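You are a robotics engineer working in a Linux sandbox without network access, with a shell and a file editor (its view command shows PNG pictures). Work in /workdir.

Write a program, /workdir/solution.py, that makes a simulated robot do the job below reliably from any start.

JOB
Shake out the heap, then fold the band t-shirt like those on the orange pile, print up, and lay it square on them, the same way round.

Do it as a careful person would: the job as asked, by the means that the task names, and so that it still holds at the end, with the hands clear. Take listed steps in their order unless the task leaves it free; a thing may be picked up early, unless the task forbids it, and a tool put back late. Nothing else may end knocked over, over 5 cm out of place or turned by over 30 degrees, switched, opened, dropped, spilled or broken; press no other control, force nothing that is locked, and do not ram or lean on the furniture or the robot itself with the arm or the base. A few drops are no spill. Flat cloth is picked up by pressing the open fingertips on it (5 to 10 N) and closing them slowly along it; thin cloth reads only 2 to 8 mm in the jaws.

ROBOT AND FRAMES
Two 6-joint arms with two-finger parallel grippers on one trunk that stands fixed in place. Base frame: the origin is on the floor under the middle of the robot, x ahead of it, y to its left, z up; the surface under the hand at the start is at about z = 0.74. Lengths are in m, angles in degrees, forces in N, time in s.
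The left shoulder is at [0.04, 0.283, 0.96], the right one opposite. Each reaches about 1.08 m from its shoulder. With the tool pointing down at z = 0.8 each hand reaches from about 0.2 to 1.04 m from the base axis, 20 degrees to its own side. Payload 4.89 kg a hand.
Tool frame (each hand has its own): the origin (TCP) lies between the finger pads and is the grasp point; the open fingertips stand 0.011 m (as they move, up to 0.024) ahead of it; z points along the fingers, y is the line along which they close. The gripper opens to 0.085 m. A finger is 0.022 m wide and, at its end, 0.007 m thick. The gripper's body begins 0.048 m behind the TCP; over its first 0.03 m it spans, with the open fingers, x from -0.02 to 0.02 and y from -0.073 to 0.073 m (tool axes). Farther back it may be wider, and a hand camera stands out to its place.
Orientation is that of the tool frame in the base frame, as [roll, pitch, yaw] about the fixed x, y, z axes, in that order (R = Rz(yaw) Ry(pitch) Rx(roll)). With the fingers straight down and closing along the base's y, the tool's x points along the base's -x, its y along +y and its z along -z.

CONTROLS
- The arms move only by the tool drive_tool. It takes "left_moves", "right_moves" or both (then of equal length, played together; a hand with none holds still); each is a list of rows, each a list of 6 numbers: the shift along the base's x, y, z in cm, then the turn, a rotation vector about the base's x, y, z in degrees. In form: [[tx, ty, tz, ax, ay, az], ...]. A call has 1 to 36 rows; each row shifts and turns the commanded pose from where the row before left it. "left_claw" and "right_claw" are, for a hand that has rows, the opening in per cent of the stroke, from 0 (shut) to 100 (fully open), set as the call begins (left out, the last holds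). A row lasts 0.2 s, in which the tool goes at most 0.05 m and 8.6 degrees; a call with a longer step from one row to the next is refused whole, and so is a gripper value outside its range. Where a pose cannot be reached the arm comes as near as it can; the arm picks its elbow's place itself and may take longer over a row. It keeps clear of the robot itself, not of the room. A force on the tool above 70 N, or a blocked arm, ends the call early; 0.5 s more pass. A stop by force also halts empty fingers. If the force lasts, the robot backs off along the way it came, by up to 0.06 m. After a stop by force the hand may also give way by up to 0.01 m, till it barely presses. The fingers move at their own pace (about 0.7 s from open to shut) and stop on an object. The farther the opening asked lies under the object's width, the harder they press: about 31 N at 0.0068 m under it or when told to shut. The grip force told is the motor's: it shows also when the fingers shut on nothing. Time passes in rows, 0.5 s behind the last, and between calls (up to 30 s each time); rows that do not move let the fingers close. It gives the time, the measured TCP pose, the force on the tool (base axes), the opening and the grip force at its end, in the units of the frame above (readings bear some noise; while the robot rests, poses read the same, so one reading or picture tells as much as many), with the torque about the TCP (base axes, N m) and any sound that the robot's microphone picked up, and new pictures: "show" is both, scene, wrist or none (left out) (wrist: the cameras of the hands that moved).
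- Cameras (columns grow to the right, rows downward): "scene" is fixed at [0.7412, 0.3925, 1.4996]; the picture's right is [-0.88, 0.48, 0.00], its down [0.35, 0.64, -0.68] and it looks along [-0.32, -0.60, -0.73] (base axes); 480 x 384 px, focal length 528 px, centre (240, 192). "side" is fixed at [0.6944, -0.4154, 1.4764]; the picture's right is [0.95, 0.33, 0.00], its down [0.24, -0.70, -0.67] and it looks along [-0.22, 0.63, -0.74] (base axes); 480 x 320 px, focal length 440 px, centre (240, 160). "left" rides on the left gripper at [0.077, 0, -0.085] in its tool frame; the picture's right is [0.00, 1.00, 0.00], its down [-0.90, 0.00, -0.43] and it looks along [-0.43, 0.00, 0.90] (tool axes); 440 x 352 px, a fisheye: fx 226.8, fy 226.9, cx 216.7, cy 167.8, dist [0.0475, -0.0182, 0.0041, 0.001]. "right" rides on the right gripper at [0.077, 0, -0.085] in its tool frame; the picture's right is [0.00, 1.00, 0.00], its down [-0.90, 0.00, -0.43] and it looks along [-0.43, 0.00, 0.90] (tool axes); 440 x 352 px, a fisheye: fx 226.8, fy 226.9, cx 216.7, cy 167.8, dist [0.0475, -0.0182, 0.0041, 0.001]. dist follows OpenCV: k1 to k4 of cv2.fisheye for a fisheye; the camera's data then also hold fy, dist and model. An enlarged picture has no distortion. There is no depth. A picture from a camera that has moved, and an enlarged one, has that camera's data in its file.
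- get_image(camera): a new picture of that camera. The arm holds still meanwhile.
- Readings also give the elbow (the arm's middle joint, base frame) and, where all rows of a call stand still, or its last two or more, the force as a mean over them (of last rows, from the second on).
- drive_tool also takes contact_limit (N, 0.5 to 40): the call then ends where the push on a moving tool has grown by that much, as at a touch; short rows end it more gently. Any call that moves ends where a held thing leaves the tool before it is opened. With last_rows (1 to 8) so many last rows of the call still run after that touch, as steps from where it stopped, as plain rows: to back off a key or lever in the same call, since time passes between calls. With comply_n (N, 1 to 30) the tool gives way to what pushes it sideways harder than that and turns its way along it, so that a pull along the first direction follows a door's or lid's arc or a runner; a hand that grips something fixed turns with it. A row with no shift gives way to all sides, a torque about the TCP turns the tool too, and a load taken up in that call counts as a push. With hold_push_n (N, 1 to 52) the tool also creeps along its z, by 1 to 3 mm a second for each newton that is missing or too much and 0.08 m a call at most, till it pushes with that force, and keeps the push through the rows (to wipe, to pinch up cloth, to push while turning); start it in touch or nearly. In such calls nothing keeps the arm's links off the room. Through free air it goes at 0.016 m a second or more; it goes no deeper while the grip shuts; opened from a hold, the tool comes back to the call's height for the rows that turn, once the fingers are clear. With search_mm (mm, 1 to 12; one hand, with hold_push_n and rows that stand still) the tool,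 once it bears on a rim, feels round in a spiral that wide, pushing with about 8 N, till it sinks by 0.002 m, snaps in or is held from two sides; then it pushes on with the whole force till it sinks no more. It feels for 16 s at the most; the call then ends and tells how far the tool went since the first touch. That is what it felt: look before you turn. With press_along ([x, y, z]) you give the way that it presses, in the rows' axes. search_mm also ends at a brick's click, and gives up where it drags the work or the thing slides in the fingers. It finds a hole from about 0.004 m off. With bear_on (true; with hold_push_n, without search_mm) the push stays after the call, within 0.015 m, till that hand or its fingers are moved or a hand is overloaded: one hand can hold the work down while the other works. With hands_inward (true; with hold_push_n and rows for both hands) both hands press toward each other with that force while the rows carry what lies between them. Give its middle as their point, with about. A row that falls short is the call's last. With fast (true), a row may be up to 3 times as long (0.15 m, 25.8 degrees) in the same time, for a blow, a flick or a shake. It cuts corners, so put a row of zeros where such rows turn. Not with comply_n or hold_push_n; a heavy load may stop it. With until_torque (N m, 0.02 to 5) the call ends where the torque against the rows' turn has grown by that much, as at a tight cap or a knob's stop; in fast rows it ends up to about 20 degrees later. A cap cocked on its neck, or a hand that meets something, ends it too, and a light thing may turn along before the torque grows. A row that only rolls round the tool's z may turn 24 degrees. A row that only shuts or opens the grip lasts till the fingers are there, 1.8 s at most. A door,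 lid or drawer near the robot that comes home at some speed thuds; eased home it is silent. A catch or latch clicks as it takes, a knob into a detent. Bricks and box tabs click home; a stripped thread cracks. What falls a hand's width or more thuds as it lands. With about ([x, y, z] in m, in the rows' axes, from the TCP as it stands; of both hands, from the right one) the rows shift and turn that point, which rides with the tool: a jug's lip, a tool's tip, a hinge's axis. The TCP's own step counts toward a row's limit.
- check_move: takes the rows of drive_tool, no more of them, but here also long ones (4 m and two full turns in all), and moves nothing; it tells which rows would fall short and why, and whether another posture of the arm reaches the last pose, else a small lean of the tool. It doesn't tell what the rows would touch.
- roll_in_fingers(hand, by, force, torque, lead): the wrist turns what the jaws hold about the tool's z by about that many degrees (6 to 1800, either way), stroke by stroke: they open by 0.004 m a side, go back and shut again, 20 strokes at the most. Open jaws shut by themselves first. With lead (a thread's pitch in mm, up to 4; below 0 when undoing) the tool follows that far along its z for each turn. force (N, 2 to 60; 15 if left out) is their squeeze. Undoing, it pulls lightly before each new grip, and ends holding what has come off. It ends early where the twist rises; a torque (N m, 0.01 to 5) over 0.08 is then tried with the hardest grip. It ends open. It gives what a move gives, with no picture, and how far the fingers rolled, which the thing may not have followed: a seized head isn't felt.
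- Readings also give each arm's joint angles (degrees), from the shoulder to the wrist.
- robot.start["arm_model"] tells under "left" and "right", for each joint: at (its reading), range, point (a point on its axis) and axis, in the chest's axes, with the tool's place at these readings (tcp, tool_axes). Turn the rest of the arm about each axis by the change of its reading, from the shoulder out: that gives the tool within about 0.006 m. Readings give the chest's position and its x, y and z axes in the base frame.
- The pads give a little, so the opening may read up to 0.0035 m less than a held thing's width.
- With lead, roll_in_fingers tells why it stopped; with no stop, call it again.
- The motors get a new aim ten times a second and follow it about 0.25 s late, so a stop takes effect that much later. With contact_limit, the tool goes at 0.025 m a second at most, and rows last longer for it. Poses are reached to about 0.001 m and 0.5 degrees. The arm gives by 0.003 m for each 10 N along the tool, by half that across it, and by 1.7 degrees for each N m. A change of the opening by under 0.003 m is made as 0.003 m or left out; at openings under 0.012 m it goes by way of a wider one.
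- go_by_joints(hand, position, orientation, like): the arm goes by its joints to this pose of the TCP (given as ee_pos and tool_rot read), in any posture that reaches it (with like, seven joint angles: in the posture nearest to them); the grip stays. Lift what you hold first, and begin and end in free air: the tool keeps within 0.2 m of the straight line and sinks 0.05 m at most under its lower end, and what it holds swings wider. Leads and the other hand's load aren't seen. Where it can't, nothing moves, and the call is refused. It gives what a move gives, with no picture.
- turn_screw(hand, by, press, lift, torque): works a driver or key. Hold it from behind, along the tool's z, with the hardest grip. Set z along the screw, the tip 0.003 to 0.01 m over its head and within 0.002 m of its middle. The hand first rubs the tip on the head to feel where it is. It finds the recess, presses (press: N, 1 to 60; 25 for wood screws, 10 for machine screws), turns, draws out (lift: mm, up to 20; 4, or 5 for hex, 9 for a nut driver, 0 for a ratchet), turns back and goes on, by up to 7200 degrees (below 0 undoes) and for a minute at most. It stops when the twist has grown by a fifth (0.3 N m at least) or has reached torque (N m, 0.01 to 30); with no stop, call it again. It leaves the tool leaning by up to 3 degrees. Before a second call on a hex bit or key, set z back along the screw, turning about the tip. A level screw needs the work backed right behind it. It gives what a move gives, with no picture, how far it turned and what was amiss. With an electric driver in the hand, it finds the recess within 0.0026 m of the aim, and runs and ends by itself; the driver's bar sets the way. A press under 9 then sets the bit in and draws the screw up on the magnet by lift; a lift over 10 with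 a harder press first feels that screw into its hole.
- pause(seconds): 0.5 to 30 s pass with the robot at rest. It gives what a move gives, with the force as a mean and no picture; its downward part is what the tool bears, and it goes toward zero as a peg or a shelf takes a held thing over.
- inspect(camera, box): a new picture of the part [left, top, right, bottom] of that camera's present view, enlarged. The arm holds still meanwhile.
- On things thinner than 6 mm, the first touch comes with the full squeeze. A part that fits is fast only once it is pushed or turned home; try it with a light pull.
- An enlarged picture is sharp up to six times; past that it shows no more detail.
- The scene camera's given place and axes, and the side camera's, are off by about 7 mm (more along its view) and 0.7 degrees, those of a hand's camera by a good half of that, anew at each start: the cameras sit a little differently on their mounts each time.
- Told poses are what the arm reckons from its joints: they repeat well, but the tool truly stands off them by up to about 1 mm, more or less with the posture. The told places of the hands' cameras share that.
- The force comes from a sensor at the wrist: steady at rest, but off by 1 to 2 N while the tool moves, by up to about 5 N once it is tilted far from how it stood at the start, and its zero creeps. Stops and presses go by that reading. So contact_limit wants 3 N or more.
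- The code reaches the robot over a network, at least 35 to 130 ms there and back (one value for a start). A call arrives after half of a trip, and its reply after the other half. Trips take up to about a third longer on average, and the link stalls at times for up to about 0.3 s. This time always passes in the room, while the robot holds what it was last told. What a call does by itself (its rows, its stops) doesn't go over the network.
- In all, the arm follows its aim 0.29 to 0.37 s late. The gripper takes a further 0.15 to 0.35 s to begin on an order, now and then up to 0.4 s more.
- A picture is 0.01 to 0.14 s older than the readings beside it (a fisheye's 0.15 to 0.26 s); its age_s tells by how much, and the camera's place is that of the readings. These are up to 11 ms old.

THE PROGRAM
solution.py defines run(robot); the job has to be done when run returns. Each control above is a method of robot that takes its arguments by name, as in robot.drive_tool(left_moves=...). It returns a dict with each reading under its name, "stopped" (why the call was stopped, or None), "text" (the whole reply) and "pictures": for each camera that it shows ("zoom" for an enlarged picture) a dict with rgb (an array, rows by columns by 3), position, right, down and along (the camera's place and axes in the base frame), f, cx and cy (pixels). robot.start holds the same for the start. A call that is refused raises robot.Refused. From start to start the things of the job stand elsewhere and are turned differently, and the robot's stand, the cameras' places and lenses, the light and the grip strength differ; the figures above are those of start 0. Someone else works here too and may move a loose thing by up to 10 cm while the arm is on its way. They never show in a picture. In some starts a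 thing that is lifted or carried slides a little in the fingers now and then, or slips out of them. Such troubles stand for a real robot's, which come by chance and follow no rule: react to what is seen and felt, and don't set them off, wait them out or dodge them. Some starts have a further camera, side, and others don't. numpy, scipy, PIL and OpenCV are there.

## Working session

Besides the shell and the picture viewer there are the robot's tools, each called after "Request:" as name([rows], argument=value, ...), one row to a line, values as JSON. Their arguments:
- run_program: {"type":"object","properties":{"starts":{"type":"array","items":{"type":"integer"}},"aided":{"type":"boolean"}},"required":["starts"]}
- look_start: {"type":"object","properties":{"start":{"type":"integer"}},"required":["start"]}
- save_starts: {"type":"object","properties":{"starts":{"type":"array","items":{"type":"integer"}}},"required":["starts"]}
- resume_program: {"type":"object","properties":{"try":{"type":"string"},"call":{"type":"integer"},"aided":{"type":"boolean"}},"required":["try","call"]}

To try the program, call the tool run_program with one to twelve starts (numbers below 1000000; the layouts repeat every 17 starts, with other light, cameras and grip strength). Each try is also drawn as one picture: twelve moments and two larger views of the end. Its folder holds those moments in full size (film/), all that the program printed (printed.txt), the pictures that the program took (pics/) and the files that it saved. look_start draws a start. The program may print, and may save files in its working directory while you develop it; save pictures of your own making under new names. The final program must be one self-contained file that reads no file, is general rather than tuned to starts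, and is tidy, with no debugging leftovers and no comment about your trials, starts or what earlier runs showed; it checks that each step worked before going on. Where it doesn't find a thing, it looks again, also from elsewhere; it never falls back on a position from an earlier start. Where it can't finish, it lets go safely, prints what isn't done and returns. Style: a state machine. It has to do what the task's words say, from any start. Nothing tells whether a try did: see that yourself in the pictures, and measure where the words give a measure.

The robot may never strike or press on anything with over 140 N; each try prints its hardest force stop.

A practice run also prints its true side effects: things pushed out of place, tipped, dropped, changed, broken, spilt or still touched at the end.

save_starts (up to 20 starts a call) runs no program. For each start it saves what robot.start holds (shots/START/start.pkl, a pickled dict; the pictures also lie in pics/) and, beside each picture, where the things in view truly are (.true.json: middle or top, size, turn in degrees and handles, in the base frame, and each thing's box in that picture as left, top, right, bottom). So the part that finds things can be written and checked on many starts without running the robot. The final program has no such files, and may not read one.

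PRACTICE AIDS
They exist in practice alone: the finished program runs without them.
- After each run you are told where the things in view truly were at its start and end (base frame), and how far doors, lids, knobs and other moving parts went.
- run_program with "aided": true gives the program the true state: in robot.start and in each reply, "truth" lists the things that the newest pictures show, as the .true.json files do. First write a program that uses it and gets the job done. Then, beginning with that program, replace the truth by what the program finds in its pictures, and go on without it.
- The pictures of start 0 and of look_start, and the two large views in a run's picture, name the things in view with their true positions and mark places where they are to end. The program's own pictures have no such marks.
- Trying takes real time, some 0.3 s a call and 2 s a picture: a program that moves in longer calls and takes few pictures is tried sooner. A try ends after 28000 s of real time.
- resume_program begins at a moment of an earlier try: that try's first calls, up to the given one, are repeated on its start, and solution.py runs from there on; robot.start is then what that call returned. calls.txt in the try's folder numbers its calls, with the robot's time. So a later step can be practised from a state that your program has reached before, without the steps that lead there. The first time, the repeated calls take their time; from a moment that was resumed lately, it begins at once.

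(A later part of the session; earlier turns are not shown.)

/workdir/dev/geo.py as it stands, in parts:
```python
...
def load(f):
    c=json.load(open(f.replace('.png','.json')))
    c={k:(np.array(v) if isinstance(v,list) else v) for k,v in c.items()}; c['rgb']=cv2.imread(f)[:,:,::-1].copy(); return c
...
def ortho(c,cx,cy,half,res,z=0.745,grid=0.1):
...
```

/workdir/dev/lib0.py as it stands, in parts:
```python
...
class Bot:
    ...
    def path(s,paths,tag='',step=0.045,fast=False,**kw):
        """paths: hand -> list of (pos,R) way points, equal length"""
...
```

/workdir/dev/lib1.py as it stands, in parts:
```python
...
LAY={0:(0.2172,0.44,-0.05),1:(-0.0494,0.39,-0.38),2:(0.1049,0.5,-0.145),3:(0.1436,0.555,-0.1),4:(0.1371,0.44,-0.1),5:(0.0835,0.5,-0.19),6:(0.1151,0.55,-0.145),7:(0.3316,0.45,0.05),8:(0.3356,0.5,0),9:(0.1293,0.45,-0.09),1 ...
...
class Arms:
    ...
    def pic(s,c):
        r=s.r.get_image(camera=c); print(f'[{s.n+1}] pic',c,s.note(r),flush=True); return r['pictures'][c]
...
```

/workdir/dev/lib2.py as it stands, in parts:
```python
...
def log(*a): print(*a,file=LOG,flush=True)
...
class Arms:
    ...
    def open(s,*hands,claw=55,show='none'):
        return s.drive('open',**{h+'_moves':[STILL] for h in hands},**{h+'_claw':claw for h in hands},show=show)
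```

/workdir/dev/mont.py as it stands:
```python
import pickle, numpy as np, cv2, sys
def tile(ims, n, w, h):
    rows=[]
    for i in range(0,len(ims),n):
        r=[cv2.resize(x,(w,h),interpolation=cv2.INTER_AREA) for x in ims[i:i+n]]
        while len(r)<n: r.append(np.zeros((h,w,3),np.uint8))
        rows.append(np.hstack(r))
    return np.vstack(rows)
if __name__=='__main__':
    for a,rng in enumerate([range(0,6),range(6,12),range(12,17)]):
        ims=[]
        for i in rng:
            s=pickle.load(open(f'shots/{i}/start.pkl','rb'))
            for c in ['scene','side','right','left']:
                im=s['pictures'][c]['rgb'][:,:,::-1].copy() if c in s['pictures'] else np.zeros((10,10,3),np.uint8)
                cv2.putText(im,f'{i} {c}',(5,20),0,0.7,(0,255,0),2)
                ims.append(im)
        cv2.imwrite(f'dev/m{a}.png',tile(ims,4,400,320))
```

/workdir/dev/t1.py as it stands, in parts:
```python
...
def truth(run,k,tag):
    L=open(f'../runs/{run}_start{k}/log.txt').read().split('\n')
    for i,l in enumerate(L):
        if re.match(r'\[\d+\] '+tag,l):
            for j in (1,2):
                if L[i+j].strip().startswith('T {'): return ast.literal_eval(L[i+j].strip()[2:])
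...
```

```bash
mkdir -p /workdir/src; cd /workdir/src; cat > a_geo.py <<'E'
"""Shake out the t-shirt, fold it like those on the pile and lay it on them."""
import math

import cv2
import numpy as np
from scipy.spatial.transform import Rotation

HANDS = ('left', 'right')
TABLE_Z = 0.74
PILE_Z = 0.779


class Trouble(Exception):
    """A step did not work."""


class Moved(Trouble):
    """The cloth no longer lies where it was seen."""


# ---------------------------------------------------------------- plane geometry

def unit(v):
    v = np.asarray(v, float)
    return v / (np.linalg.norm(v) + 1e-12)


def heading(v):
    return math.degrees(math.atan2(v[1], v[0]))


def toward(angle):
    return np.array([math.cos(math.radians(angle)), math.sin(math.radians(angle))])


def wrap(angle):
    return (angle + 180) % 360 - 180


def left_of(v):
    return np.array([-v[1], v[0]])


def extreme(points, direction):
    return points[np.argmax(points @ np.asarray(direction, float))]


class Frame:
    """Axes in the table's plane: the first along `angle`, the second to its left."""

    def __init__(self, origin, angle):
        self.origin = np.asarray(origin, float)
        self.angle = angle
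        self.ahead = toward(angle)
        self.left = left_of(self.ahead)

    def at(self, ahead, left):
        return self.origin + ahead * self.ahead + left * self.left

    def world(self, points):
        return self.origin + np.asarray(points) @ np.array([self.ahead, self.left])

    def local(self, points):
        return (np.asarray(points) - self.origin) @ np.array([self.ahead, self.left]).T

    def pose(self, ahead, left, z, yaw=0., tilt=0.):
        return np.r_[self.at(ahead, left), z, self.angle + yaw, tilt]


class Box(Frame):
    """The smallest rectangle round some points, with its first axis nearest to `direction`."""

    def __init__(self, points, direction):
        centre, _, angle = cv2.minAreaRect(np.float32(points * 1000))
        angle = max((angle + 90 * k for k in range(4)), key=lambda a: toward(a) @ direction)
        super().__init__(np.array(centre) / 1000, wrap(angle))
        self.length, self.width = np.ptp(self.local(points), axis=0)
        self.fill = cv2.contourArea(np.float32(points)) / (self.length * self.width)

    def corners(self, margin=0.):
        half = np.array([self.length, self.width]) / 2 + margin
        return self.world(half * [[1, 1], [1, -1], [-1, -1], [-1, 1]])


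E
cat > b_see.py <<'E'
# ---------------------------------------------------------------- seeing

CELL = 0.003

# Half of the flat shirt's outline, from the middle of the neck: (toward the collar, sideways).
NECK = [(-0.020, 0.), (-0.016, 0.045), (0., 0.080)]
SHOULDER, CUFF_TOP, CUFF_LOW = (-0.060, 0.214), (-0.163, 0.384), (-0.280, 0.310)
ARMPIT, HEM = (-0.273, 0.260), (-0.685, 0.250)
SLEEVE = [NECK[2], SHOULDER, CUFF_TOP, CUFF_LOW, ARMPIT]
COLLAR = [(a, -b) for a, b in NECK[:0:-1]] + NECK[:2]
UPPER_SIDE = COLLAR + SLEEVE
WHOLE_SIDE = UPPER_SIDE + [(-0.36, 0.250), HEM, (HEM[0], 0.)]


def project(pic, points):
    """Pixel columns and rows of base-frame points, and whether the picture shows them."""
    d = points - np.asarray(pic['position'])
    x, y, z = (d @ np.asarray(pic[axis]) for axis in ('right', 'down', 'along'))
    r = np.hypot(x, y) + 1e-9
    t = np.arctan2(r, z)
    if pic.get('model') == 'fisheye':
        k = pic['dist']
        scale = t * (1 + t * t * np.polyval(k[::-1], t * t)) / r
    else:
        scale = 1 / np.maximum(z, 1e-3)
    col = pic['cx'] + pic['f'] * scale * x
    row = pic['cy'] + pic.get('fy', pic['f']) * scale * y
    rows, cols = np.shape(pic['rgb'])[:2]
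    return col, row, (t < 1.05) & (col > 0) & (row > 0) & (col < cols - 1) & (row < rows - 1)


class View:
    """A picture redrawn from straight above, on the plane at height z."""

    def __init__(self, pic, centre, half=0.55, z=TABLE_Z + 0.005):
        self.corner = np.asarray(centre[:2], float) - half
        steps = np.arange(0, 2 * half, CELL)
        x, y = np.meshgrid(self.corner[0] + steps, self.corner[1] + steps)
        self.grid = np.dstack([x, y])
        col, row, shown = project(pic, np.dstack([x, y, np.full_like(x, z)]))
        rgb = cv2.remap(np.float32(pic['rgb']), np.float32(col), np.float32(row), cv2.INTER_LINEAR)
        logs = np.log(cv2.GaussianBlur(rgb, (0, 0), 0.8) + 6)
        self.red = logs[..., 0] - logs[..., 2]
        self.green = logs[..., 1] - logs[..., 2]
        self.light = logs.mean(axis=2)
        self.shown = shown
        orange = np.uint8(shown & (self.red > 0.62) & (self.green > 0.25))
        self.orange = cv2.morphologyEx(orange, cv2.MORPH_OPEN, np.ones((3, 3)))

    def cells(self, points):
        return np.int32(np.round((np.asarray(points) - self.corner) / CELL))

    def sample(self, image, points):
        cell = np.clip(self.cells(points), 0, len(image) - 1)
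        return image[cell[..., 1], cell[..., 0]]

    def filled(self, outline):
        return cv2.fillPoly(np.zeros_like(self.orange), [self.cells(outline)], 1)

    def outlines(self, without=None):
        """Outlines of the orange things, the largest first, leaving out a polygon."""
        mask = self.orange if without is None else self.orange & (1 - self.filled(without))
        found = cv2.findContours(mask, cv2.RETR_EXTERNAL, cv2.CHAIN_APPROX_NONE)[0]
        found = sorted(found, key=cv2.contourArea, reverse=True)
        return [c[:, 0] * CELL + self.corner for c in found if cv2.contourArea(c) * CELL ** 2 > 0.012]

    def label(self, outline):
        """The points of the print's white label within an outline."""
        inside = cv2.erode(self.filled(outline), np.ones((5, 5))) > 0
        cloth = inside & (self.orange > 0)
        if not cloth.any():
            return np.zeros((0, 2))
        return self.grid[inside & (self.red < 0.45) & (self.light > np.median(self.light[cloth]) + 0.15)]

    def depth(self, outline):
        """Each cell's distance from an outline, positive inside."""
        mask = self.filled(outline)
        inner, outer = (cv2.distanceTransform(m, cv2.DIST_L2, 5) for m in (mask, 1 - mask))
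        return (inner - outer) * CELL


def centroid(outline):
    m = cv2.moments(np.float32(outline * 1000))
    return np.array([m['m10'], m['m01']]) / m['m00'] / 1000


def fit_shape(view, outline, shape, side=1):
    """Lay a part of the flat shirt's edge on an outline. Gives the neck's frame and the misfit."""
    corners = np.array(shape)
    probes, wanted = [], []
    for a, b in zip(corners, corners[1:]):
        inward = left_of(unit(b - a))
        for point in np.linspace(a, b, max(2, int(np.linalg.norm(b - a) / 0.025) + 1), endpoint=False):
            probes += [point + 0.008 * inward, point - 0.008 * inward]
            wanted += [0.008, -0.008]
    probes = np.array(probes) * [1, side]
    middle = probes.mean(axis=0)
    depth = view.depth(outline)
    centre, angle = centroid(outline), 0.
    for reach, step, swing, turn in ((0.3, 0.02, 180, 8), (0.024, 0.006, 8, 2), (0.006, 0.002, 2, 0.5)):
        shifts = np.arange(-reach, reach + 1e-6, step)
        places = centre + np.dstack(np.meshgrid(shifts, shifts)).reshape(-1, 1, 2)
        tries = []
        for a in angle + np.arange(-swing, swing + 1e-6, turn):
            found = view.sample(depth, places + Frame((0, 0), a).world(probes - middle))
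            cost = np.minimum(abs(found - wanted), 0.03).mean(axis=1)
            tries.append((cost.min(), a, cost.argmin()))
        misfit, angle, best = min(tries)
        centre = places[best, 0]
    return Frame(centre - Frame((0, 0), angle).world(middle), wrap(angle)), misfit


def find_pile(view):
    """The rectangle of a folded shirt with its print up, pointing to its collar."""
    for outline in view.outlines():
        label = view.label(outline)
        if len(label) * CELL ** 2 < 0.002:
            continue
        box = Box(outline, centroid(outline) - label.mean(axis=0))
        if 0.3 < box.length < 0.45 and 0.22 < box.width < 0.35 and box.fill > 0.8:
            return box
    return None


E
cat > /workdir/dev/p1.py <<'E'
import sys,glob,time
exec(open('../src/a_geo.py').read()+open('../src/b_see.py').read())
from geo import load,ortho
from mont import tile
from lib1 import LAY
from t1 import truth
ks=[0,2,3,4,5,7,8,9,10,12,13,15]
for name,cam,shape,side in (('m0','left',UPPER_SIDE,1),('m1','right',WHOLE_SIDE,1)):
    ims=[]
    for k in ks:
        _,X,Y=LAY[k]
        if cam=='left': f=sorted(glob.glob(f'../runs/005_start{k}/pics/*_left.png'))[4]
        else:
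            z=sorted(glob.glob(f'../runs/005_start{k}/pics/*_zoom.png'))[0]; f=z[:-12]+'%03d_right.png'%(int(z[-12:-9])-1)
        c=load(f); cx,cy=X+0.2,Y+0.05; half,res=0.48,0.0025
        t=time.time(); V=View(c,(cx,cy)); P=V.outlines(); P=min(P,key=lambda p:np.linalg.norm(centroid(p)-(cx,cy)))
        F,mis=fit_shape(V,P,shape,side); t=time.time()-t; F2,mis2=fit_shape(V,P,shape,-side)
        print(k,np.round(F.origin-[X,Y],3),F.angle,round(mis,4),'mirror',round(mis2,4),'label',round(len(V.label(P))*CELL**2,4),'area',round(cv2.contourArea(np.float32(P)),3),round(t,2))
        im=ortho(c,cx,cy,half,res,grid=0); px=lambda p:np.int32(np.c_[(cy+half-p[:,1])/res,(cx+half-p[:,0])/res])
        cv2.polylines(im,[px(F.world(np.array(shape)*[1,side]))],False,(255,0,0),1); ims.append(im)
    cv2.imwrite(name+'.png',tile(ims,4,ims[0].shape[1],ims[0].shape[0]))
for k in ks:
    _,X,Y=LAY[k]; V=View(load(f'../runs/005_start{k}/pics/001_left.png'),(X,Y+0.6),z=PILE_Z-0.004); b=find_pile(V)
    P=V.outlines()[0]; print(k,b.origin.round(3),round(b.angle,1),round(b.length,3),round(b.width,3),round(b.fill,2),b.local(V.label(P)).mean(0).round(3),len(V.label(P))*CELL**2)
E
cd ../dev; python p1.py
```

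```text
0 [0.177 0.343] 138.5 0.0032 mirror 0.0087 label 0.0029 area 0.142 0.08
2 [0.15  0.349] 142.0 0.0037 mirror 0.0092 label 0.004 area 0.154 0.07
3 [0.145 0.343] 143.5 0.0036 mirror 0.009 label 0.0067 area 0.177 0.07
4 [0.148 0.348] 143.5 0.0037 mirror 0.009 label 0.0046 area 0.155 0.07
5 [0.156 0.343] 141.5 0.003 mirror 0.0092 label 0.0043 area 0.155 0.07
7 [0.142 0.345] 144.0 0.0035 mirror 0.0099 label 0.0054 area 0.164 0.07
8 [0.329 0.444] 153.0 0.0116 mirror 0.0103 label 0.0 area 0.074 0.07
9 [ 0.444 -0.237] -18.5 0.0115 mirror 0.0125 label 0.0 area 0.081 0.07
10 [0.157 0.354] 141.0 0.0032 mirror 0.0098 label 0.0053 area 0.159 0.07
12 [0.18  0.335] 138.5 0.0032 mirror 0.009 label 0.0032 area 0.153 0.06
13 [0.167 0.356] 140.5 0.0032 mirror 0.0097 label 0.0041 area 0.156 0.07
15 [0.155 0.345] 142.5 0.0035 mirror 0.0099 label 0.0046 area 0.16 0.07
0 [0.287 0.351] 87.5 0.0114 mirror 0.0146 label 0.0 area 0.228 0.12
2 [0.289 0.37 ] 84.0 0.0037 mirror 0.0112 label 0.0 area 0.265 0.12
3 [0.289 0.371] 89.5 0.0044 mirror 0.0116 label 0.0 area 0.248 0.12
4 [0.269 0.367] 89.5 0.0039 mirror 0.0127 label 0.0 area 0.254 0.12
5 [0.282 0.367] 87.0 0.0079 mirror 0.0121 label 0.0 area 0.239 0.12
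7 [0.287 0.375] 88.5 0.0053 mirror 0.011 label 0.0 area 0.249 0.12
8 [0.28  0.394] 88.0 0.0058 mirror 0.0118 label 0.0 area 0.256 0.12
9 [-0.027 -0.13 ] -132.0 0.018 mirror 0.0179 label 0.007 area 0.182 0.12
10 [0.288 0.371] 87.0 0.0064 mirror 0.0121 label 0.0 area 0.248 0.12
12 [0.005 0.829] 151.5 0.0177 mirror 0.0164 label 0.0 area 0.12 0.11
13 [0.278 0.386] 84.0 0.0038 mirror 0.0122 label 0.0 area 0.273 0.11
15 [0.282 0.375] 89.0 0.0048 mirror 0.0115 label 0.0 area 0.248 0.12
0 [0.477 0.592] -17.4 0.35 0.273 0.92 [-0.035  0.001] 0.009972
2 [0.473 0.508] 0.8 0.351 0.274 0.93 [-0.035  0.   ] 0.009747
3 [0.543 0.501] 12.4 0.356 0.283 0.93 [-0.036  0.002] 0.010485
4 [0.448 0.537] 10.0 0.351 0.274 0.92 [-0.035 -0.   ] 0.009855000000000001
5 [0.485 0.366] -8.7 0.354 0.278 0.93 [-0.035 -0.   ] 0.010197
7 [0.466 0.699] -15.4 0.356 0.278 0.93 [-0.036 -0.001] 0.010134
8 [0.491 0.676] -5.0 0.356 0.282 0.93 [-0.034 -0.   ] 0.01053
9 [0.459 0.574] 17.2 0.352 0.279 0.93 [-0.033  0.   ] 0.010224
10 [0.521 0.648] 15.8 0.351 0.276 0.92 [-0.033  0.001] 0.010224
12 [0.453 0.672] -3.6 0.356 0.28 0.93 [-0.035 -0.001] 0.010008
13 [0.463 0.726] -1.2 0.353 0.279 0.93 [-0.033 -0.001] 0.010107
15 [0.478 0.573] 18.4 0.354 0.279 0.93 [-0.034  0.001] 0.01026
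```

View /workdir/dev/m0.png

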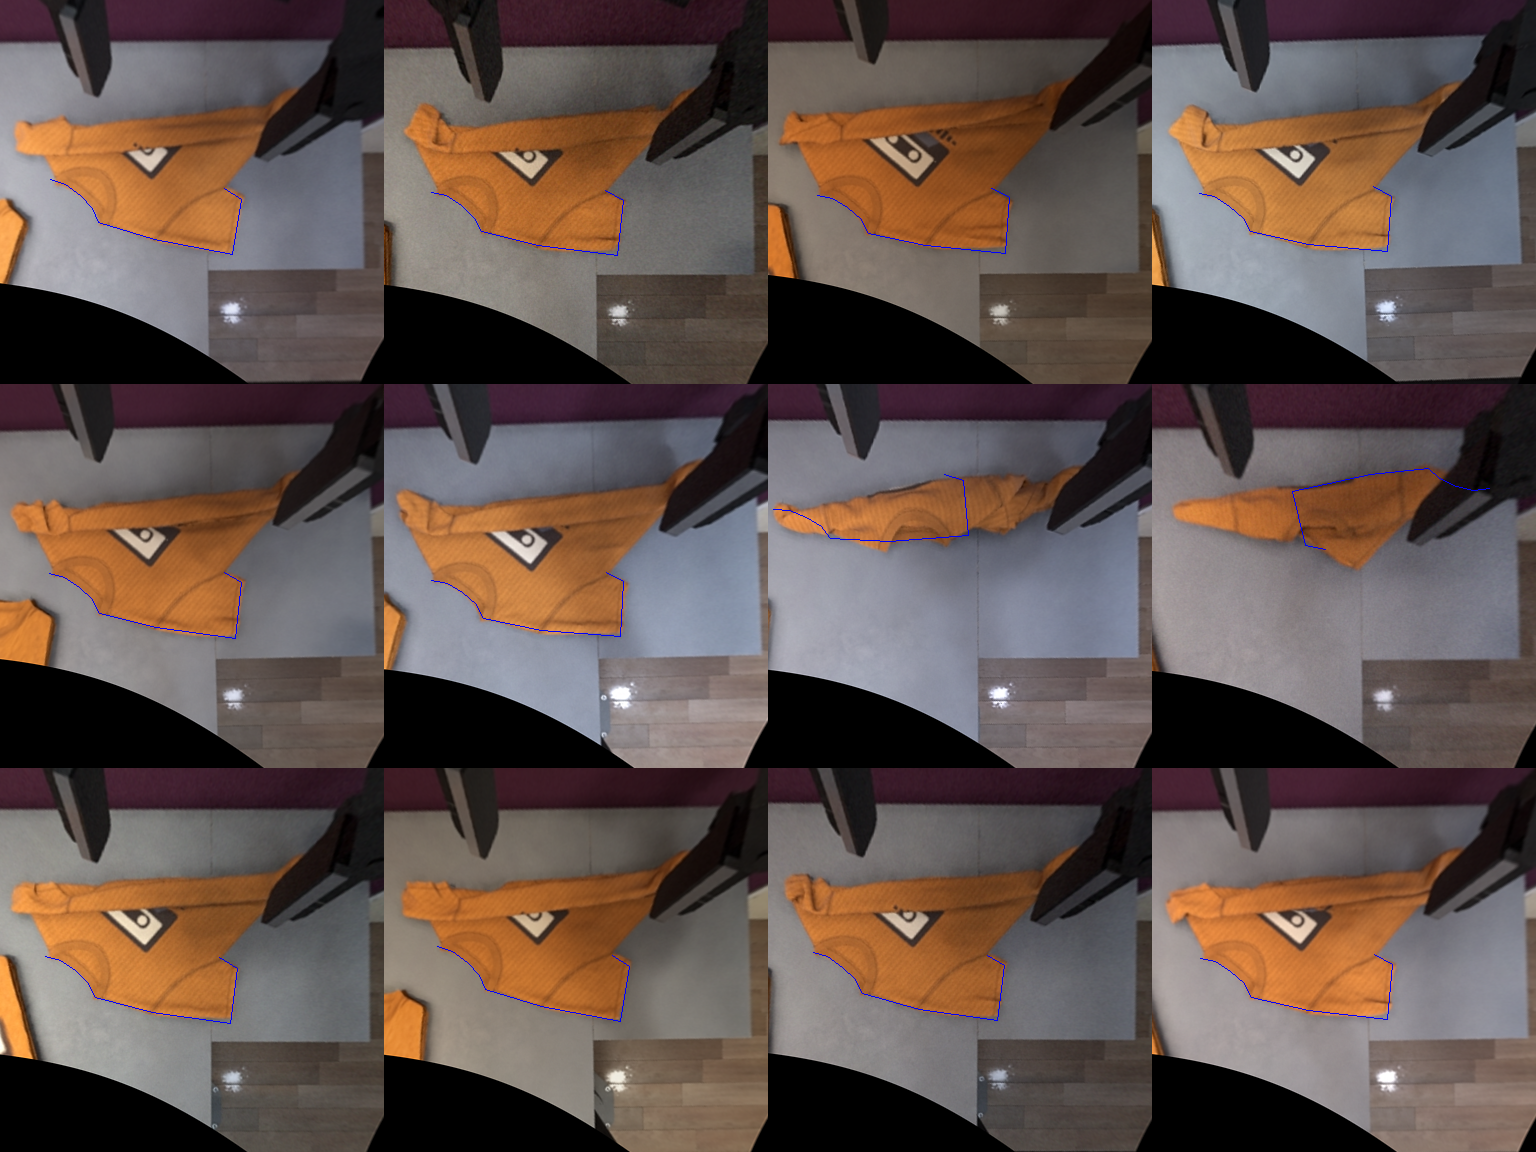

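View /workdir/dev/m1.png

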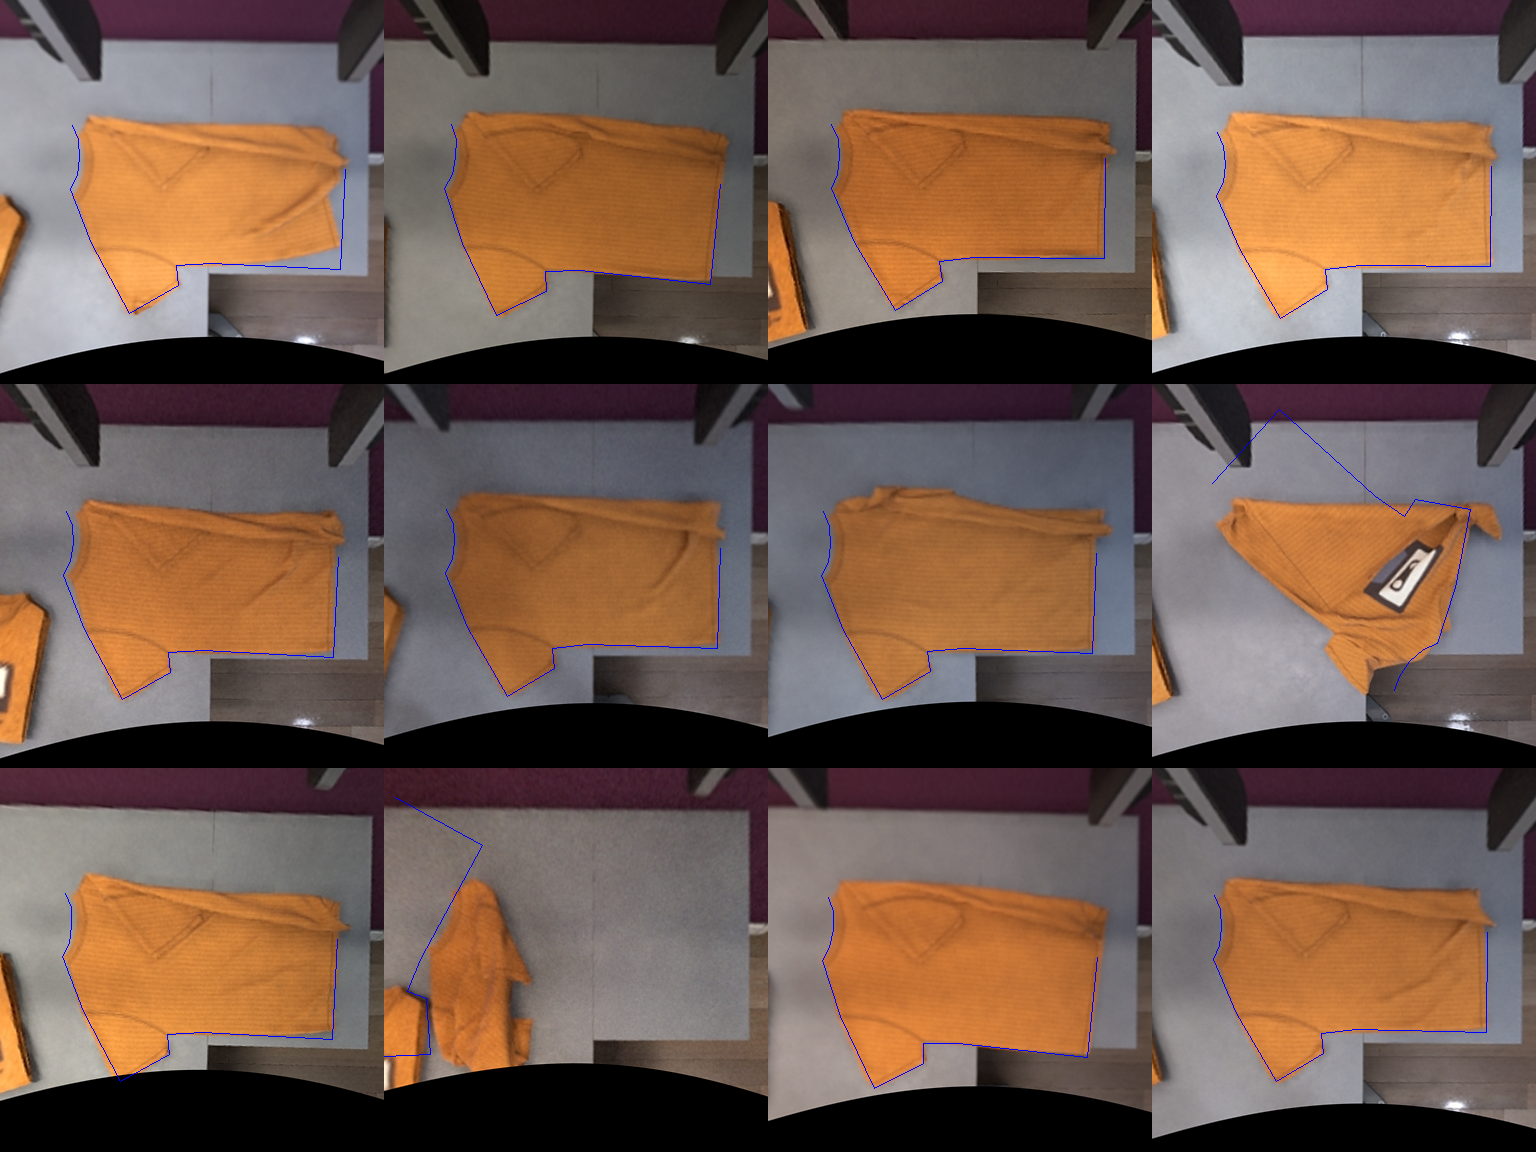

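```bash
cd /workdir; python - <<'E'
import re,glob
for f in sorted(glob.glob('runs/005*/log.txt')):
    L=[l for l in open(f) if l.startswith('[')]
    for i,l in enumerate(L):
        if ' close ' in l:
            for h in 'lr':
                g=lambda s:re.search(r'\| '+h+r' \[.*?\] e(\d+) F\[.*?, .*?, (.*?)\] op (\S+) ff (\S+)',s)
                m=g(l)
                if m and (float(m[4])<18 or float(m[2])>20):
                    print(f[9:17],l.split(' clk')[0],re.search(r'\(\+(.*?)\)',l)[1],h,'down',g(L[i-1]).groups(),'close',m.groups(),'next',[g(x).groups()[2:] for x in L[i+1:i+3] if g(x)])
E
grep -h "hold_push" runs/00[234]*/solution.py | sort | uniq -c | cut -c1-250
```

```text
start0/l [4] close n1 5.7 l down ('2', '5.8', '0.0477', '0.8') close ('5', '12.1', '0.004', '6.8') next [('0.004', '6.5'), ('0.0036', '6.5')]
start10/ [27] close n1 5.8 l down ('1', '4.1', '0.0477', '0.4') close ('4', '2.5', '0.004', '11.4') next [('0.004', '10.8'), ('0.0471', '0.0')]
start10/ [27] close n1 5.8 r down ('1', '5.5', '0.0471', '0.6') close ('3', '15.1', '0.0029', '16.7') next [('0.0029', '16.4'), ('0.0467', '0.0')]
start10/ [35] close n1 5.7 l down ('2', '4.2', '0.0477', '0.7') close ('4', '7.8', '0.004', '8.8') next [('0.0029', '4.7'), ('0.0471', '0.1')]
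start10/ [35] close n1 5.7 r down ('2', '3.4', '0.0467', '0.2') close ('3', '6.0', '0.0032', '10.8') next [('0.0032', '11.5'), ('0.0471', '0.0')]
start12/ [9] close n1 5.8 r down ('3', '7.3', '0.0479', '1.1') close ('7', '12.2', '0.008', '7.0') next [('0.0068', '4.2'), ('0.0065', '4.5')]
start12/ [27] close n1 5.9 l down ('37', '5.9', '0.0475', '0.4') close ('1', '3.6', '0.0', '11.4') next [('0.0', '11.6'), ('0.0467', '0.2')]
start12/ [34] close n1 5.8 l down ('6', '12.6', '0.087', '7.0') close ('6', '13.1', '0.0878', '4.8') next [('0.0', '16.7'), ('0.0471', '0.1')]
start12/ [42] close n1 5.8 l down ('0', '0.4', '0.0551', '0.0') close ('1', '3.3', '0.0042', '7.4') next [('0.0034', '7.5'), ('0.0034', '21.0')]
start13/ [35] close n1 5.6 r down ('1', '1.9', '0.0473', '0.1') close ('2', '5.5', '0.0031', '17.2') next [('0.0031', '17.3'), ('0.0465', '0.2')]
start13/ [43] close n1 5.6 l down ('3', '6.7', '0.0557', '1.6') close ('6', '13.4', '0.0028', '10.2') next [('0.0025', '9.5'), ('0.0025', '9.5')]
start15/ [4] close n1 5.8 l down ('3', '5.5', '0.0476', '0.7') close ('5', '7.9', '0.0056', '3.7') next [('0.0032', '20.1'), ('0.0032', '20.6')]
start15/ [35] close n1 5.7 r down ('1', '1.4', '0.0473', '0.5') close ('2', '4.2', '0.0036', '8.3') next [('0.0032', '6.3'), ('0.0473', '0.1')]
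start2/l [9] close n1 5.7 r down ('0', '1.5', '0.0473', '0.1') close ('2', '5.8', '0.004', '5.4') next [('0.004', '5.7'), ('0.004', '5.0')]
start2/l [35] close n1 3.1 l down ('1', '0.2', '0.0473', '0.2') close ('2', '5.1', '0.0067', '16.5') next [('0.0053', '26.0'), ('0.0468', '0.1')]
start3/l [27] close n1 5.8 r down ('1', '2.6', '0.0476', '0.3') close ('4', '7.3', '0.0041', '3.4') next [('0.0024', '19.6'), ('0.0463', '0.1')]
start3/l [35] close n1 5.7 r down ('2', '4.8', '0.0476', '0.3') close ('3', '6.9', '0.0048', '5.2') next [('0.0032', '2.8'), ('0.0472', '0.0')]
start3/l [43] close n1 2.3 l down ('0', '0.5', '0.0552', '0.2') close ('2', '3.2', '0.006', '14.5') next [('0.006', '14.3'), ('0.0056', '14.4')]
start4/l [27] close n1 2.7 r down ('1', '3.8', '0.0474', '0.2') close ('2', '37.2', '0.003', '23.5') next [('0.003', '23.9'), ('0.0466', '0.1')]
start5/l [4] close n1 5.7 l down ('2', '4.8', '0.0477', '0.2') close ('4', '8.0', '0.004', '8.2') next [('0.004', '8.1'), ('0.0036', '7.9')]
start5/l [27] close n1 5.8 l down ('1', '1.6', '0.0471', '0.4') close ('3', '7.5', '0.0044', '7.5') next [('0.0044', '7.3'), ('0.0471', '0.1')]
start5/l [27] close n1 5.8 r down ('1', '3.5', '0.0471', '0.4') close ('3', '10.7', '0.004', '14.8') next [('0.0032', '24.4'), ('0.0467', '0.0')]
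start5/l [43] close n1 2.7 l down ('0', '0.7', '0.056', '0.1') close ('3', '5.2', '0.0072', '17.6') next [('0.0068', '16.2'), ('0.0068', '15.8')]
start7/l [27] close n1 5.7 l down ('1', '2.0', '0.0472', '0.0') close ('2', '36.3', '0.0036', '33.1') next [('0.0036', '32.9'), ('0.046', '0.1')]
start7/l [27] close n1 5.7 r down ('1', '2.5', '0.0472', '0.5') close ('4', '3.2', '0.0032', '14.3') next [('0.0032', '14.1'), ('0.0464', '0.1')]
start7/l [35] close n1 5.6 l down ('1', '2.0', '0.0472', '0.0') close ('3', '6.2', '0.0024', '6.9') next [('0.0024', '6.0'), ('0.0468', '0.2')]
start8/l [4] close n1 5.7 l down ('3', '6.1', '0.048', '0.9') close ('5', '11.2', '0.0084', '4.4') next [('0.0032', '17.8'), ('0.0032', '18.0')]
start8/l [17] close n1 5.8 l down ('14', '25.1', '0.0496', '7.9') close ('16', '28.2', '0.0064', '7.7') next [('0.0048', '3.8'), ('0.0048', '4.4')]
start8/l [35] close n1 5.8 l down ('2', '2.4', '0.0476', '0.6') close ('5', '5.4', '0.0068', '7.5') next [('0.0044', '20.0'), ('0.0472', '0.0')]
start8/l [35] close n1 5.8 r down ('2', '4.3', '0.0476', '0.0') close ('3', '7.1', '0.0068', '12.5') next [('0.0064', '12.0'), ('0.0464', '0.1')]
start8/l [43] close n1 2.5 l down ('1', '1.6', '0.0552', '0.1') close ('4', '5.9', '0.0076', '15.2') next [('0.0072', '14.7'), ('0.006', '12.2')]
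start9/l [4] close n1 5.7 l down ('2', '6.0', '0.0475', '1.1') close ('4', '9.0', '0.0035', '7.7') next [('0.0035', '8.2'), ('0.0035', '7.8')]
start9/l [17] close n1 2.6 l down ('2', '3.8', '0.0475', '0.8') close ('5', '9.0', '0.0055', '14.3') next [('0.0048', '13.0'), ('0.0048', '12.7')]
start9/l [27] close n1 5.7 l down ('1', '0.3', '0.0473', '0.1') close ('0', '0.0', '0.0', '17.0') next [('0.0', '16.8'), ('0.0464', '0.1')]
start9/l [27] close n1 5.7 r down ('1', '5.9', '0.0475', '0.4') close ('4', '12.7', '0.0059', '9.3') next [('0.0044', '20.8'), ('0.0469', '0.2')]
```

```bash
cd /workdir/src; cat >> b_see.py <<'E'
def find_table(view, heap, pile):
    """The table's frame: it starts at the front edge, at the end away from the pile, and points to the back."""
    cloth = view.filled(heap) | view.orange
    grown = cv2.dilate(cloth, np.ones((5, 5))) > 0
    ring = (cv2.dilate(view.filled(heap), np.ones((31, 31))) > 0) & ~grown & view.shown
    red, green, light = (channel - np.median(channel[ring]) for channel in (view.red, view.green, view.light))
    top = view.shown & (abs(red - 0.5 * green) < 0.16) & (abs(green) < 0.2) & (light > -0.42)
    top = cv2.morphologyEx(np.uint8(top | grown), cv2.MORPH_CLOSE, np.ones((3, 3)))
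    top = cv2.morphologyEx(top, cv2.MORPH_OPEN, np.ones((15, 15)))
    parts = cv2.connectedComponents(top)[1]
    middle = centroid(heap)
    top = np.uint8(parts == view.sample(parts, middle))
    rim = (top > cv2.erode(top, np.ones((3, 3)))) & (cv2.erode(np.uint8(view.shown), np.ones((7, 7))) > 0)
    rim = view.grid[rim]

    def straightness(angle):
        local = Frame(middle, angle).local(rim)
        return sum((np.histogram(c, np.arange(-1, 1, 0.008))[0] ** 2).sum() for c in local.T)

    angle = max(np.arange(0, 90, 0.5), key=straightness)
    axes = max((Frame(middle, angle + 90 * k) for k in range(4)), key=lambda f: f.left @ (pile.origin - middle))

    def room(starts, direction):
        steps = np.arange(0, 0.6, CELL)[:, None]
        return np.median([np.argmin(view.sample(top, s + steps * direction)) for s in starts]) * CELL

    end = -room([axes.at(a, 0) for a in np.linspace(-0.12, 0.06, 7)], -axes.left)
    front = -room([axes.at(0, end + b) for b in np.linspace(0.05, 0.25, 7)], -axes.ahead)
    if end > -0.1 or front > -0.1:
        return None
    return Frame(axes.at(front, end), wrap(axes.angle))


E
cat > /workdir/dev/p2.py <<'E'
import sys,glob,time,os
exec(open('../src/a_geo.py').read()+open('../src/b_see.py').read())
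from geo import load,ortho
from lib1 import LAY
for run in ('005','004'):
  for k in range(17):
    f=f'../runs/{run}_start{k}/pics/001_right.png'
    if not os.path.exists(f): continue
    _,X,Y=LAY[k]; V=View(load(f),(X+0.2,Y),half=0.65,z=TABLE_Z); P=min(V.outlines(),key=lambda p:np.linalg.norm(centroid(p)-(X+.2,Y)))
    t=time.time(); F=find_table(V,P,Frame((X,Y+0.6),0)); print(run,k,F and ((F.origin-[X,Y-0.4]).round(3),F.angle),round(time.time()-t,2))
from t1 import truth
for k in [0,2,3,4,5,7,8,10,13,15]:
    _,X,Y=LAY[k]; z=sorted(glob.glob(f'../runs/005_start{k}/pics/*_zoom.png'))[0]; c=load(z); V=View(c,(X+.2,Y+.05)); P=min(V.outlines(),key=lambda p:np.linalg.norm(centroid(p)-(X+.2,Y)))
    F,m=fit_shape(V,P,UPPER_SIDE+[(-0.36,0.25),(-0.45,0.25)]); L=F.local(P)
    print(k,F.angle,round(m,4),'top',L[:,0].max().round(3),'hem',np.median(L[(L[:,0]<-0.55)&(abs(L[:,1]-0.1)<0.1),0]).round(3),'far',[float(L[abs(L[:,0]-s)<0.01,1].min().round(3)) for s in (-0.05,-0.1,-0.2,-0.3,-0.4,-0.5,-0.6)],'near',[float(L[abs(L[:,0]-s)<0.01,1].max().round(3)) for s in (-0.4,-0.5,-0.6)], F.local(truth('005',k,'open')['neck'][:2]).round(3) if 0 else '')
E
cd ../dev; python p2.py
```

```text
005 0 (array([-0.012,  0.001]), np.float64(-0.5)) 0.01
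005 2 (array([-0.006,  0.002]), np.float64(-0.5)) 0.01
005 3 (array([-0.012,  0.013]), np.float64(0.0)) 0.01
005 4 (array([-0.2  , -0.008]), np.float64(0.0)) 0.01
005 5 (array([-0.288,  0.002]), np.float64(-0.5)) 0.01
005 7 (array([-0.111,  0.002]), np.float64(0.0)) 0.01
005 8 (array([-0.203,  0.004]), np.float64(0.5)) 0.01
005 9 (array([-0.125, -0.005]), np.float64(1.0)) 0.01
005 10 (array([-0.008, -0.005]), np.float64(0.0)) 0.01
005 12 (array([-0.002,  0.006]), np.float64(0.0)) 0.01
005 13 (array([-0.105,  0.003]), np.float64(-0.5)) 0.01
005 15 (array([-0.214, -0.001]), np.float64(-1.0)) 0.01
004 0 (array([-0.009, -0.001]), np.float64(-0.5)) 0.01
004 2 (array([-0.013,  0.006]), np.float64(-0.5)) 0.01
004 4 (array([-0.205, -0.008]), np.float64(0.0)) 0.01
004 5 (array([-0.293,  0.004]), np.float64(-0.5)) 0.01
004 7 (array([-0.108,  0.003]), np.float64(0.0)) 0.01
004 8 (array([-0.202,  0.007]), np.float64(0.5)) 0.01
004 9 (array([-0.061, -0.006]), np.float64(0.5)) 0.01
004 10 (array([-0.007, -0.009]), np.float64(0.0)) 0.01
004 12 (array([-0.003,  0.007]), np.float64(0.0)) 0.01
004 13 (array([-0.014, -0.004]), np.float64(0.0)) 0.01
004 14 (array([-0.008, -0.01 ]), np.float64(0.0)) 0.01
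004 15 (array([-0.214,  0.01 ]), np.float64(-1.5)) 0.01
0 87.0 0.0045 top -0.006 hem -0.655 far [-0.103, -0.102, -0.093, -0.098, -0.103, -0.109, -0.107] near [0.246, 0.235, 0.211] 
2 84.5 0.0037 top -0.003 hem -0.68 far [-0.121, -0.123, -0.133, -0.139, -0.141, -0.138, -0.141] near [0.249, 0.247, 0.243] 
3 88.5 0.0028 top -0.002 hem -0.677 far [-0.117, -0.118, -0.112, -0.112, -0.114, -0.111, -0.11] near [0.249, 0.243, 0.235] 
4 88.5 0.0031 top -0.0 hem -0.682 far [-0.127, -0.128, -0.122, -0.122, -0.121, -0.115, -0.117] near [0.248, 0.246, 0.24] 
5 84.0 0.0039 top -0.005 hem -0.667 far [-0.102, -0.099, -0.103, -0.105, -0.107, -0.12, -0.128] near [0.245, 0.234, 0.224] 
7 86.5 0.0037 top -0.005 hem -0.674 far [-0.118, -0.12, -0.121, -0.122, -0.122, -0.125, -0.128] near [0.243, 0.24, 0.231] 
8 86.5 0.0041 top -0.006 hem -0.674 far [-0.116, -0.124, -0.148, -0.148, -0.121, -0.113, -0.116] near [0.246, 0.243, 0.234] 
10 86.0 0.0046 top -0.003 hem -0.677 far [-0.125, -0.122, -0.111, -0.11, -0.111, -0.121, -0.125] near [0.242, 0.235, 0.222] 
13 84.0 0.0035 top -0.001 hem -0.686 far [-0.125, -0.127, -0.138, -0.145, -0.147, -0.144, -0.144] near [0.248, 0.249, 0.241] 
15 88.0 0.0033 top -0.001 hem -0.674 far [-0.124, -0.123, -0.117, -0.118, -0.115, -0.11, -0.113] near [0.249, 0.242, 0.236] 
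```

```bash
cd /workdir/dev; cat > p3.py <<'E'
import sys,glob,time,os
exec(open('../src/a_geo.py').read()+open('../src/b_see.py').read())
from geo import load,ortho
from lib1 import LAY
for k in (0,2,3,4,5,7,8,9,12,15):
    _,X,Y=LAY[k]; V=View(load(f'../runs/005_start{k}/pics/001_right.png'),(X+0.2,Y),half=0.65,z=TABLE_Z)
    P=min(V.outlines(),key=lambda p:np.linalg.norm(centroid(p)-(X+.2,Y)))
    ring=(cv2.dilate(V.filled(P),np.ones((31,31)))>0)&~(cv2.dilate(V.orange,np.ones((5,5)))>0)
    o=''
    for name,(u,v) in (('ext',(0.04,-0.3)),('main',(-0.05,0.15)),('far',(0.5,-0.2)),('floor',(-0.04,-0.2)),('floor2',(-0.04,-0.33)),('wall',(0.63,-0.2))):
        p=np.array([X+u,Y+v])+np.random.randn(50,2)*0.008
        o+=f' {name} '+' '.join('%.2f'%(np.median(V.sample(c,p))-np.median(c[ring])) for c in (V.red,V.green,V.light))
    print(k,o)
E
python p3.py
```

```text
0  ext -0.06 -0.04 0.11 main 0.03 0.02 0.24 far -0.05 -0.03 -0.10 floor 0.19 0.08 -0.25 floor2 0.17 0.05 -0.30 wall 0.22 -0.38 -1.02
2  ext -0.08 -0.04 -0.00 main 0.00 0.00 0.26 far -0.04 -0.02 -0.21 floor 0.19 0.09 -0.42 floor2 0.20 0.09 -0.49 wall 0.22 -0.40 -1.09
3  ext -0.08 -0.04 0.02 main -0.00 0.00 0.20 far -0.03 -0.01 -0.17 floor 0.24 0.13 -0.41 floor2 0.27 0.15 -0.36 wall 0.23 -0.37 -1.04
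4  ext -0.06 -0.04 0.12 main 0.02 0.01 0.25 far -0.06 -0.04 -0.11 floor 0.17 0.07 -0.25 floor2 0.16 0.05 -0.29 wall 0.21 -0.37 -1.08
5  ext -0.09 -0.05 0.08 main -0.00 0.01 0.29 far -0.04 -0.03 -0.17 floor 0.17 0.08 -0.30 floor2 0.18 0.07 -0.36 wall 0.21 -0.39 -1.00
7  ext -0.08 -0.03 0.20 main 0.00 0.01 0.24 far -0.06 -0.04 -0.07 floor 0.20 0.11 -0.03 floor2 0.18 0.09 -0.05 wall 0.23 -0.38 -0.94
8  ext -0.09 -0.04 0.17 main 0.03 0.02 0.22 far -0.03 -0.03 -0.17 floor 0.15 0.06 -0.17 floor2 0.16 0.06 -0.21 wall 0.24 -0.39 -1.05
9  ext -0.08 -0.04 0.08 main 0.03 0.02 0.22 far -0.05 -0.03 -0.08 floor 0.16 0.07 -0.33 floor2 0.16 0.06 -0.39 wall 0.22 -0.37 -0.98
12  ext -0.08 -0.03 0.16 main 0.01 0.01 0.26 far -0.03 -0.02 -0.06 floor 0.20 0.10 -0.21 floor2 0.21 0.10 -0.16 wall 0.22 -0.39 -0.88
15  ext -0.08 -0.04 0.16 main 0.03 0.02 0.24 far -0.06 -0.03 -0.14 floor 0.18 0.09 -0.13 floor2 0.18 0.08 -0.21 wall 0.22 -0.39 -1.03
```

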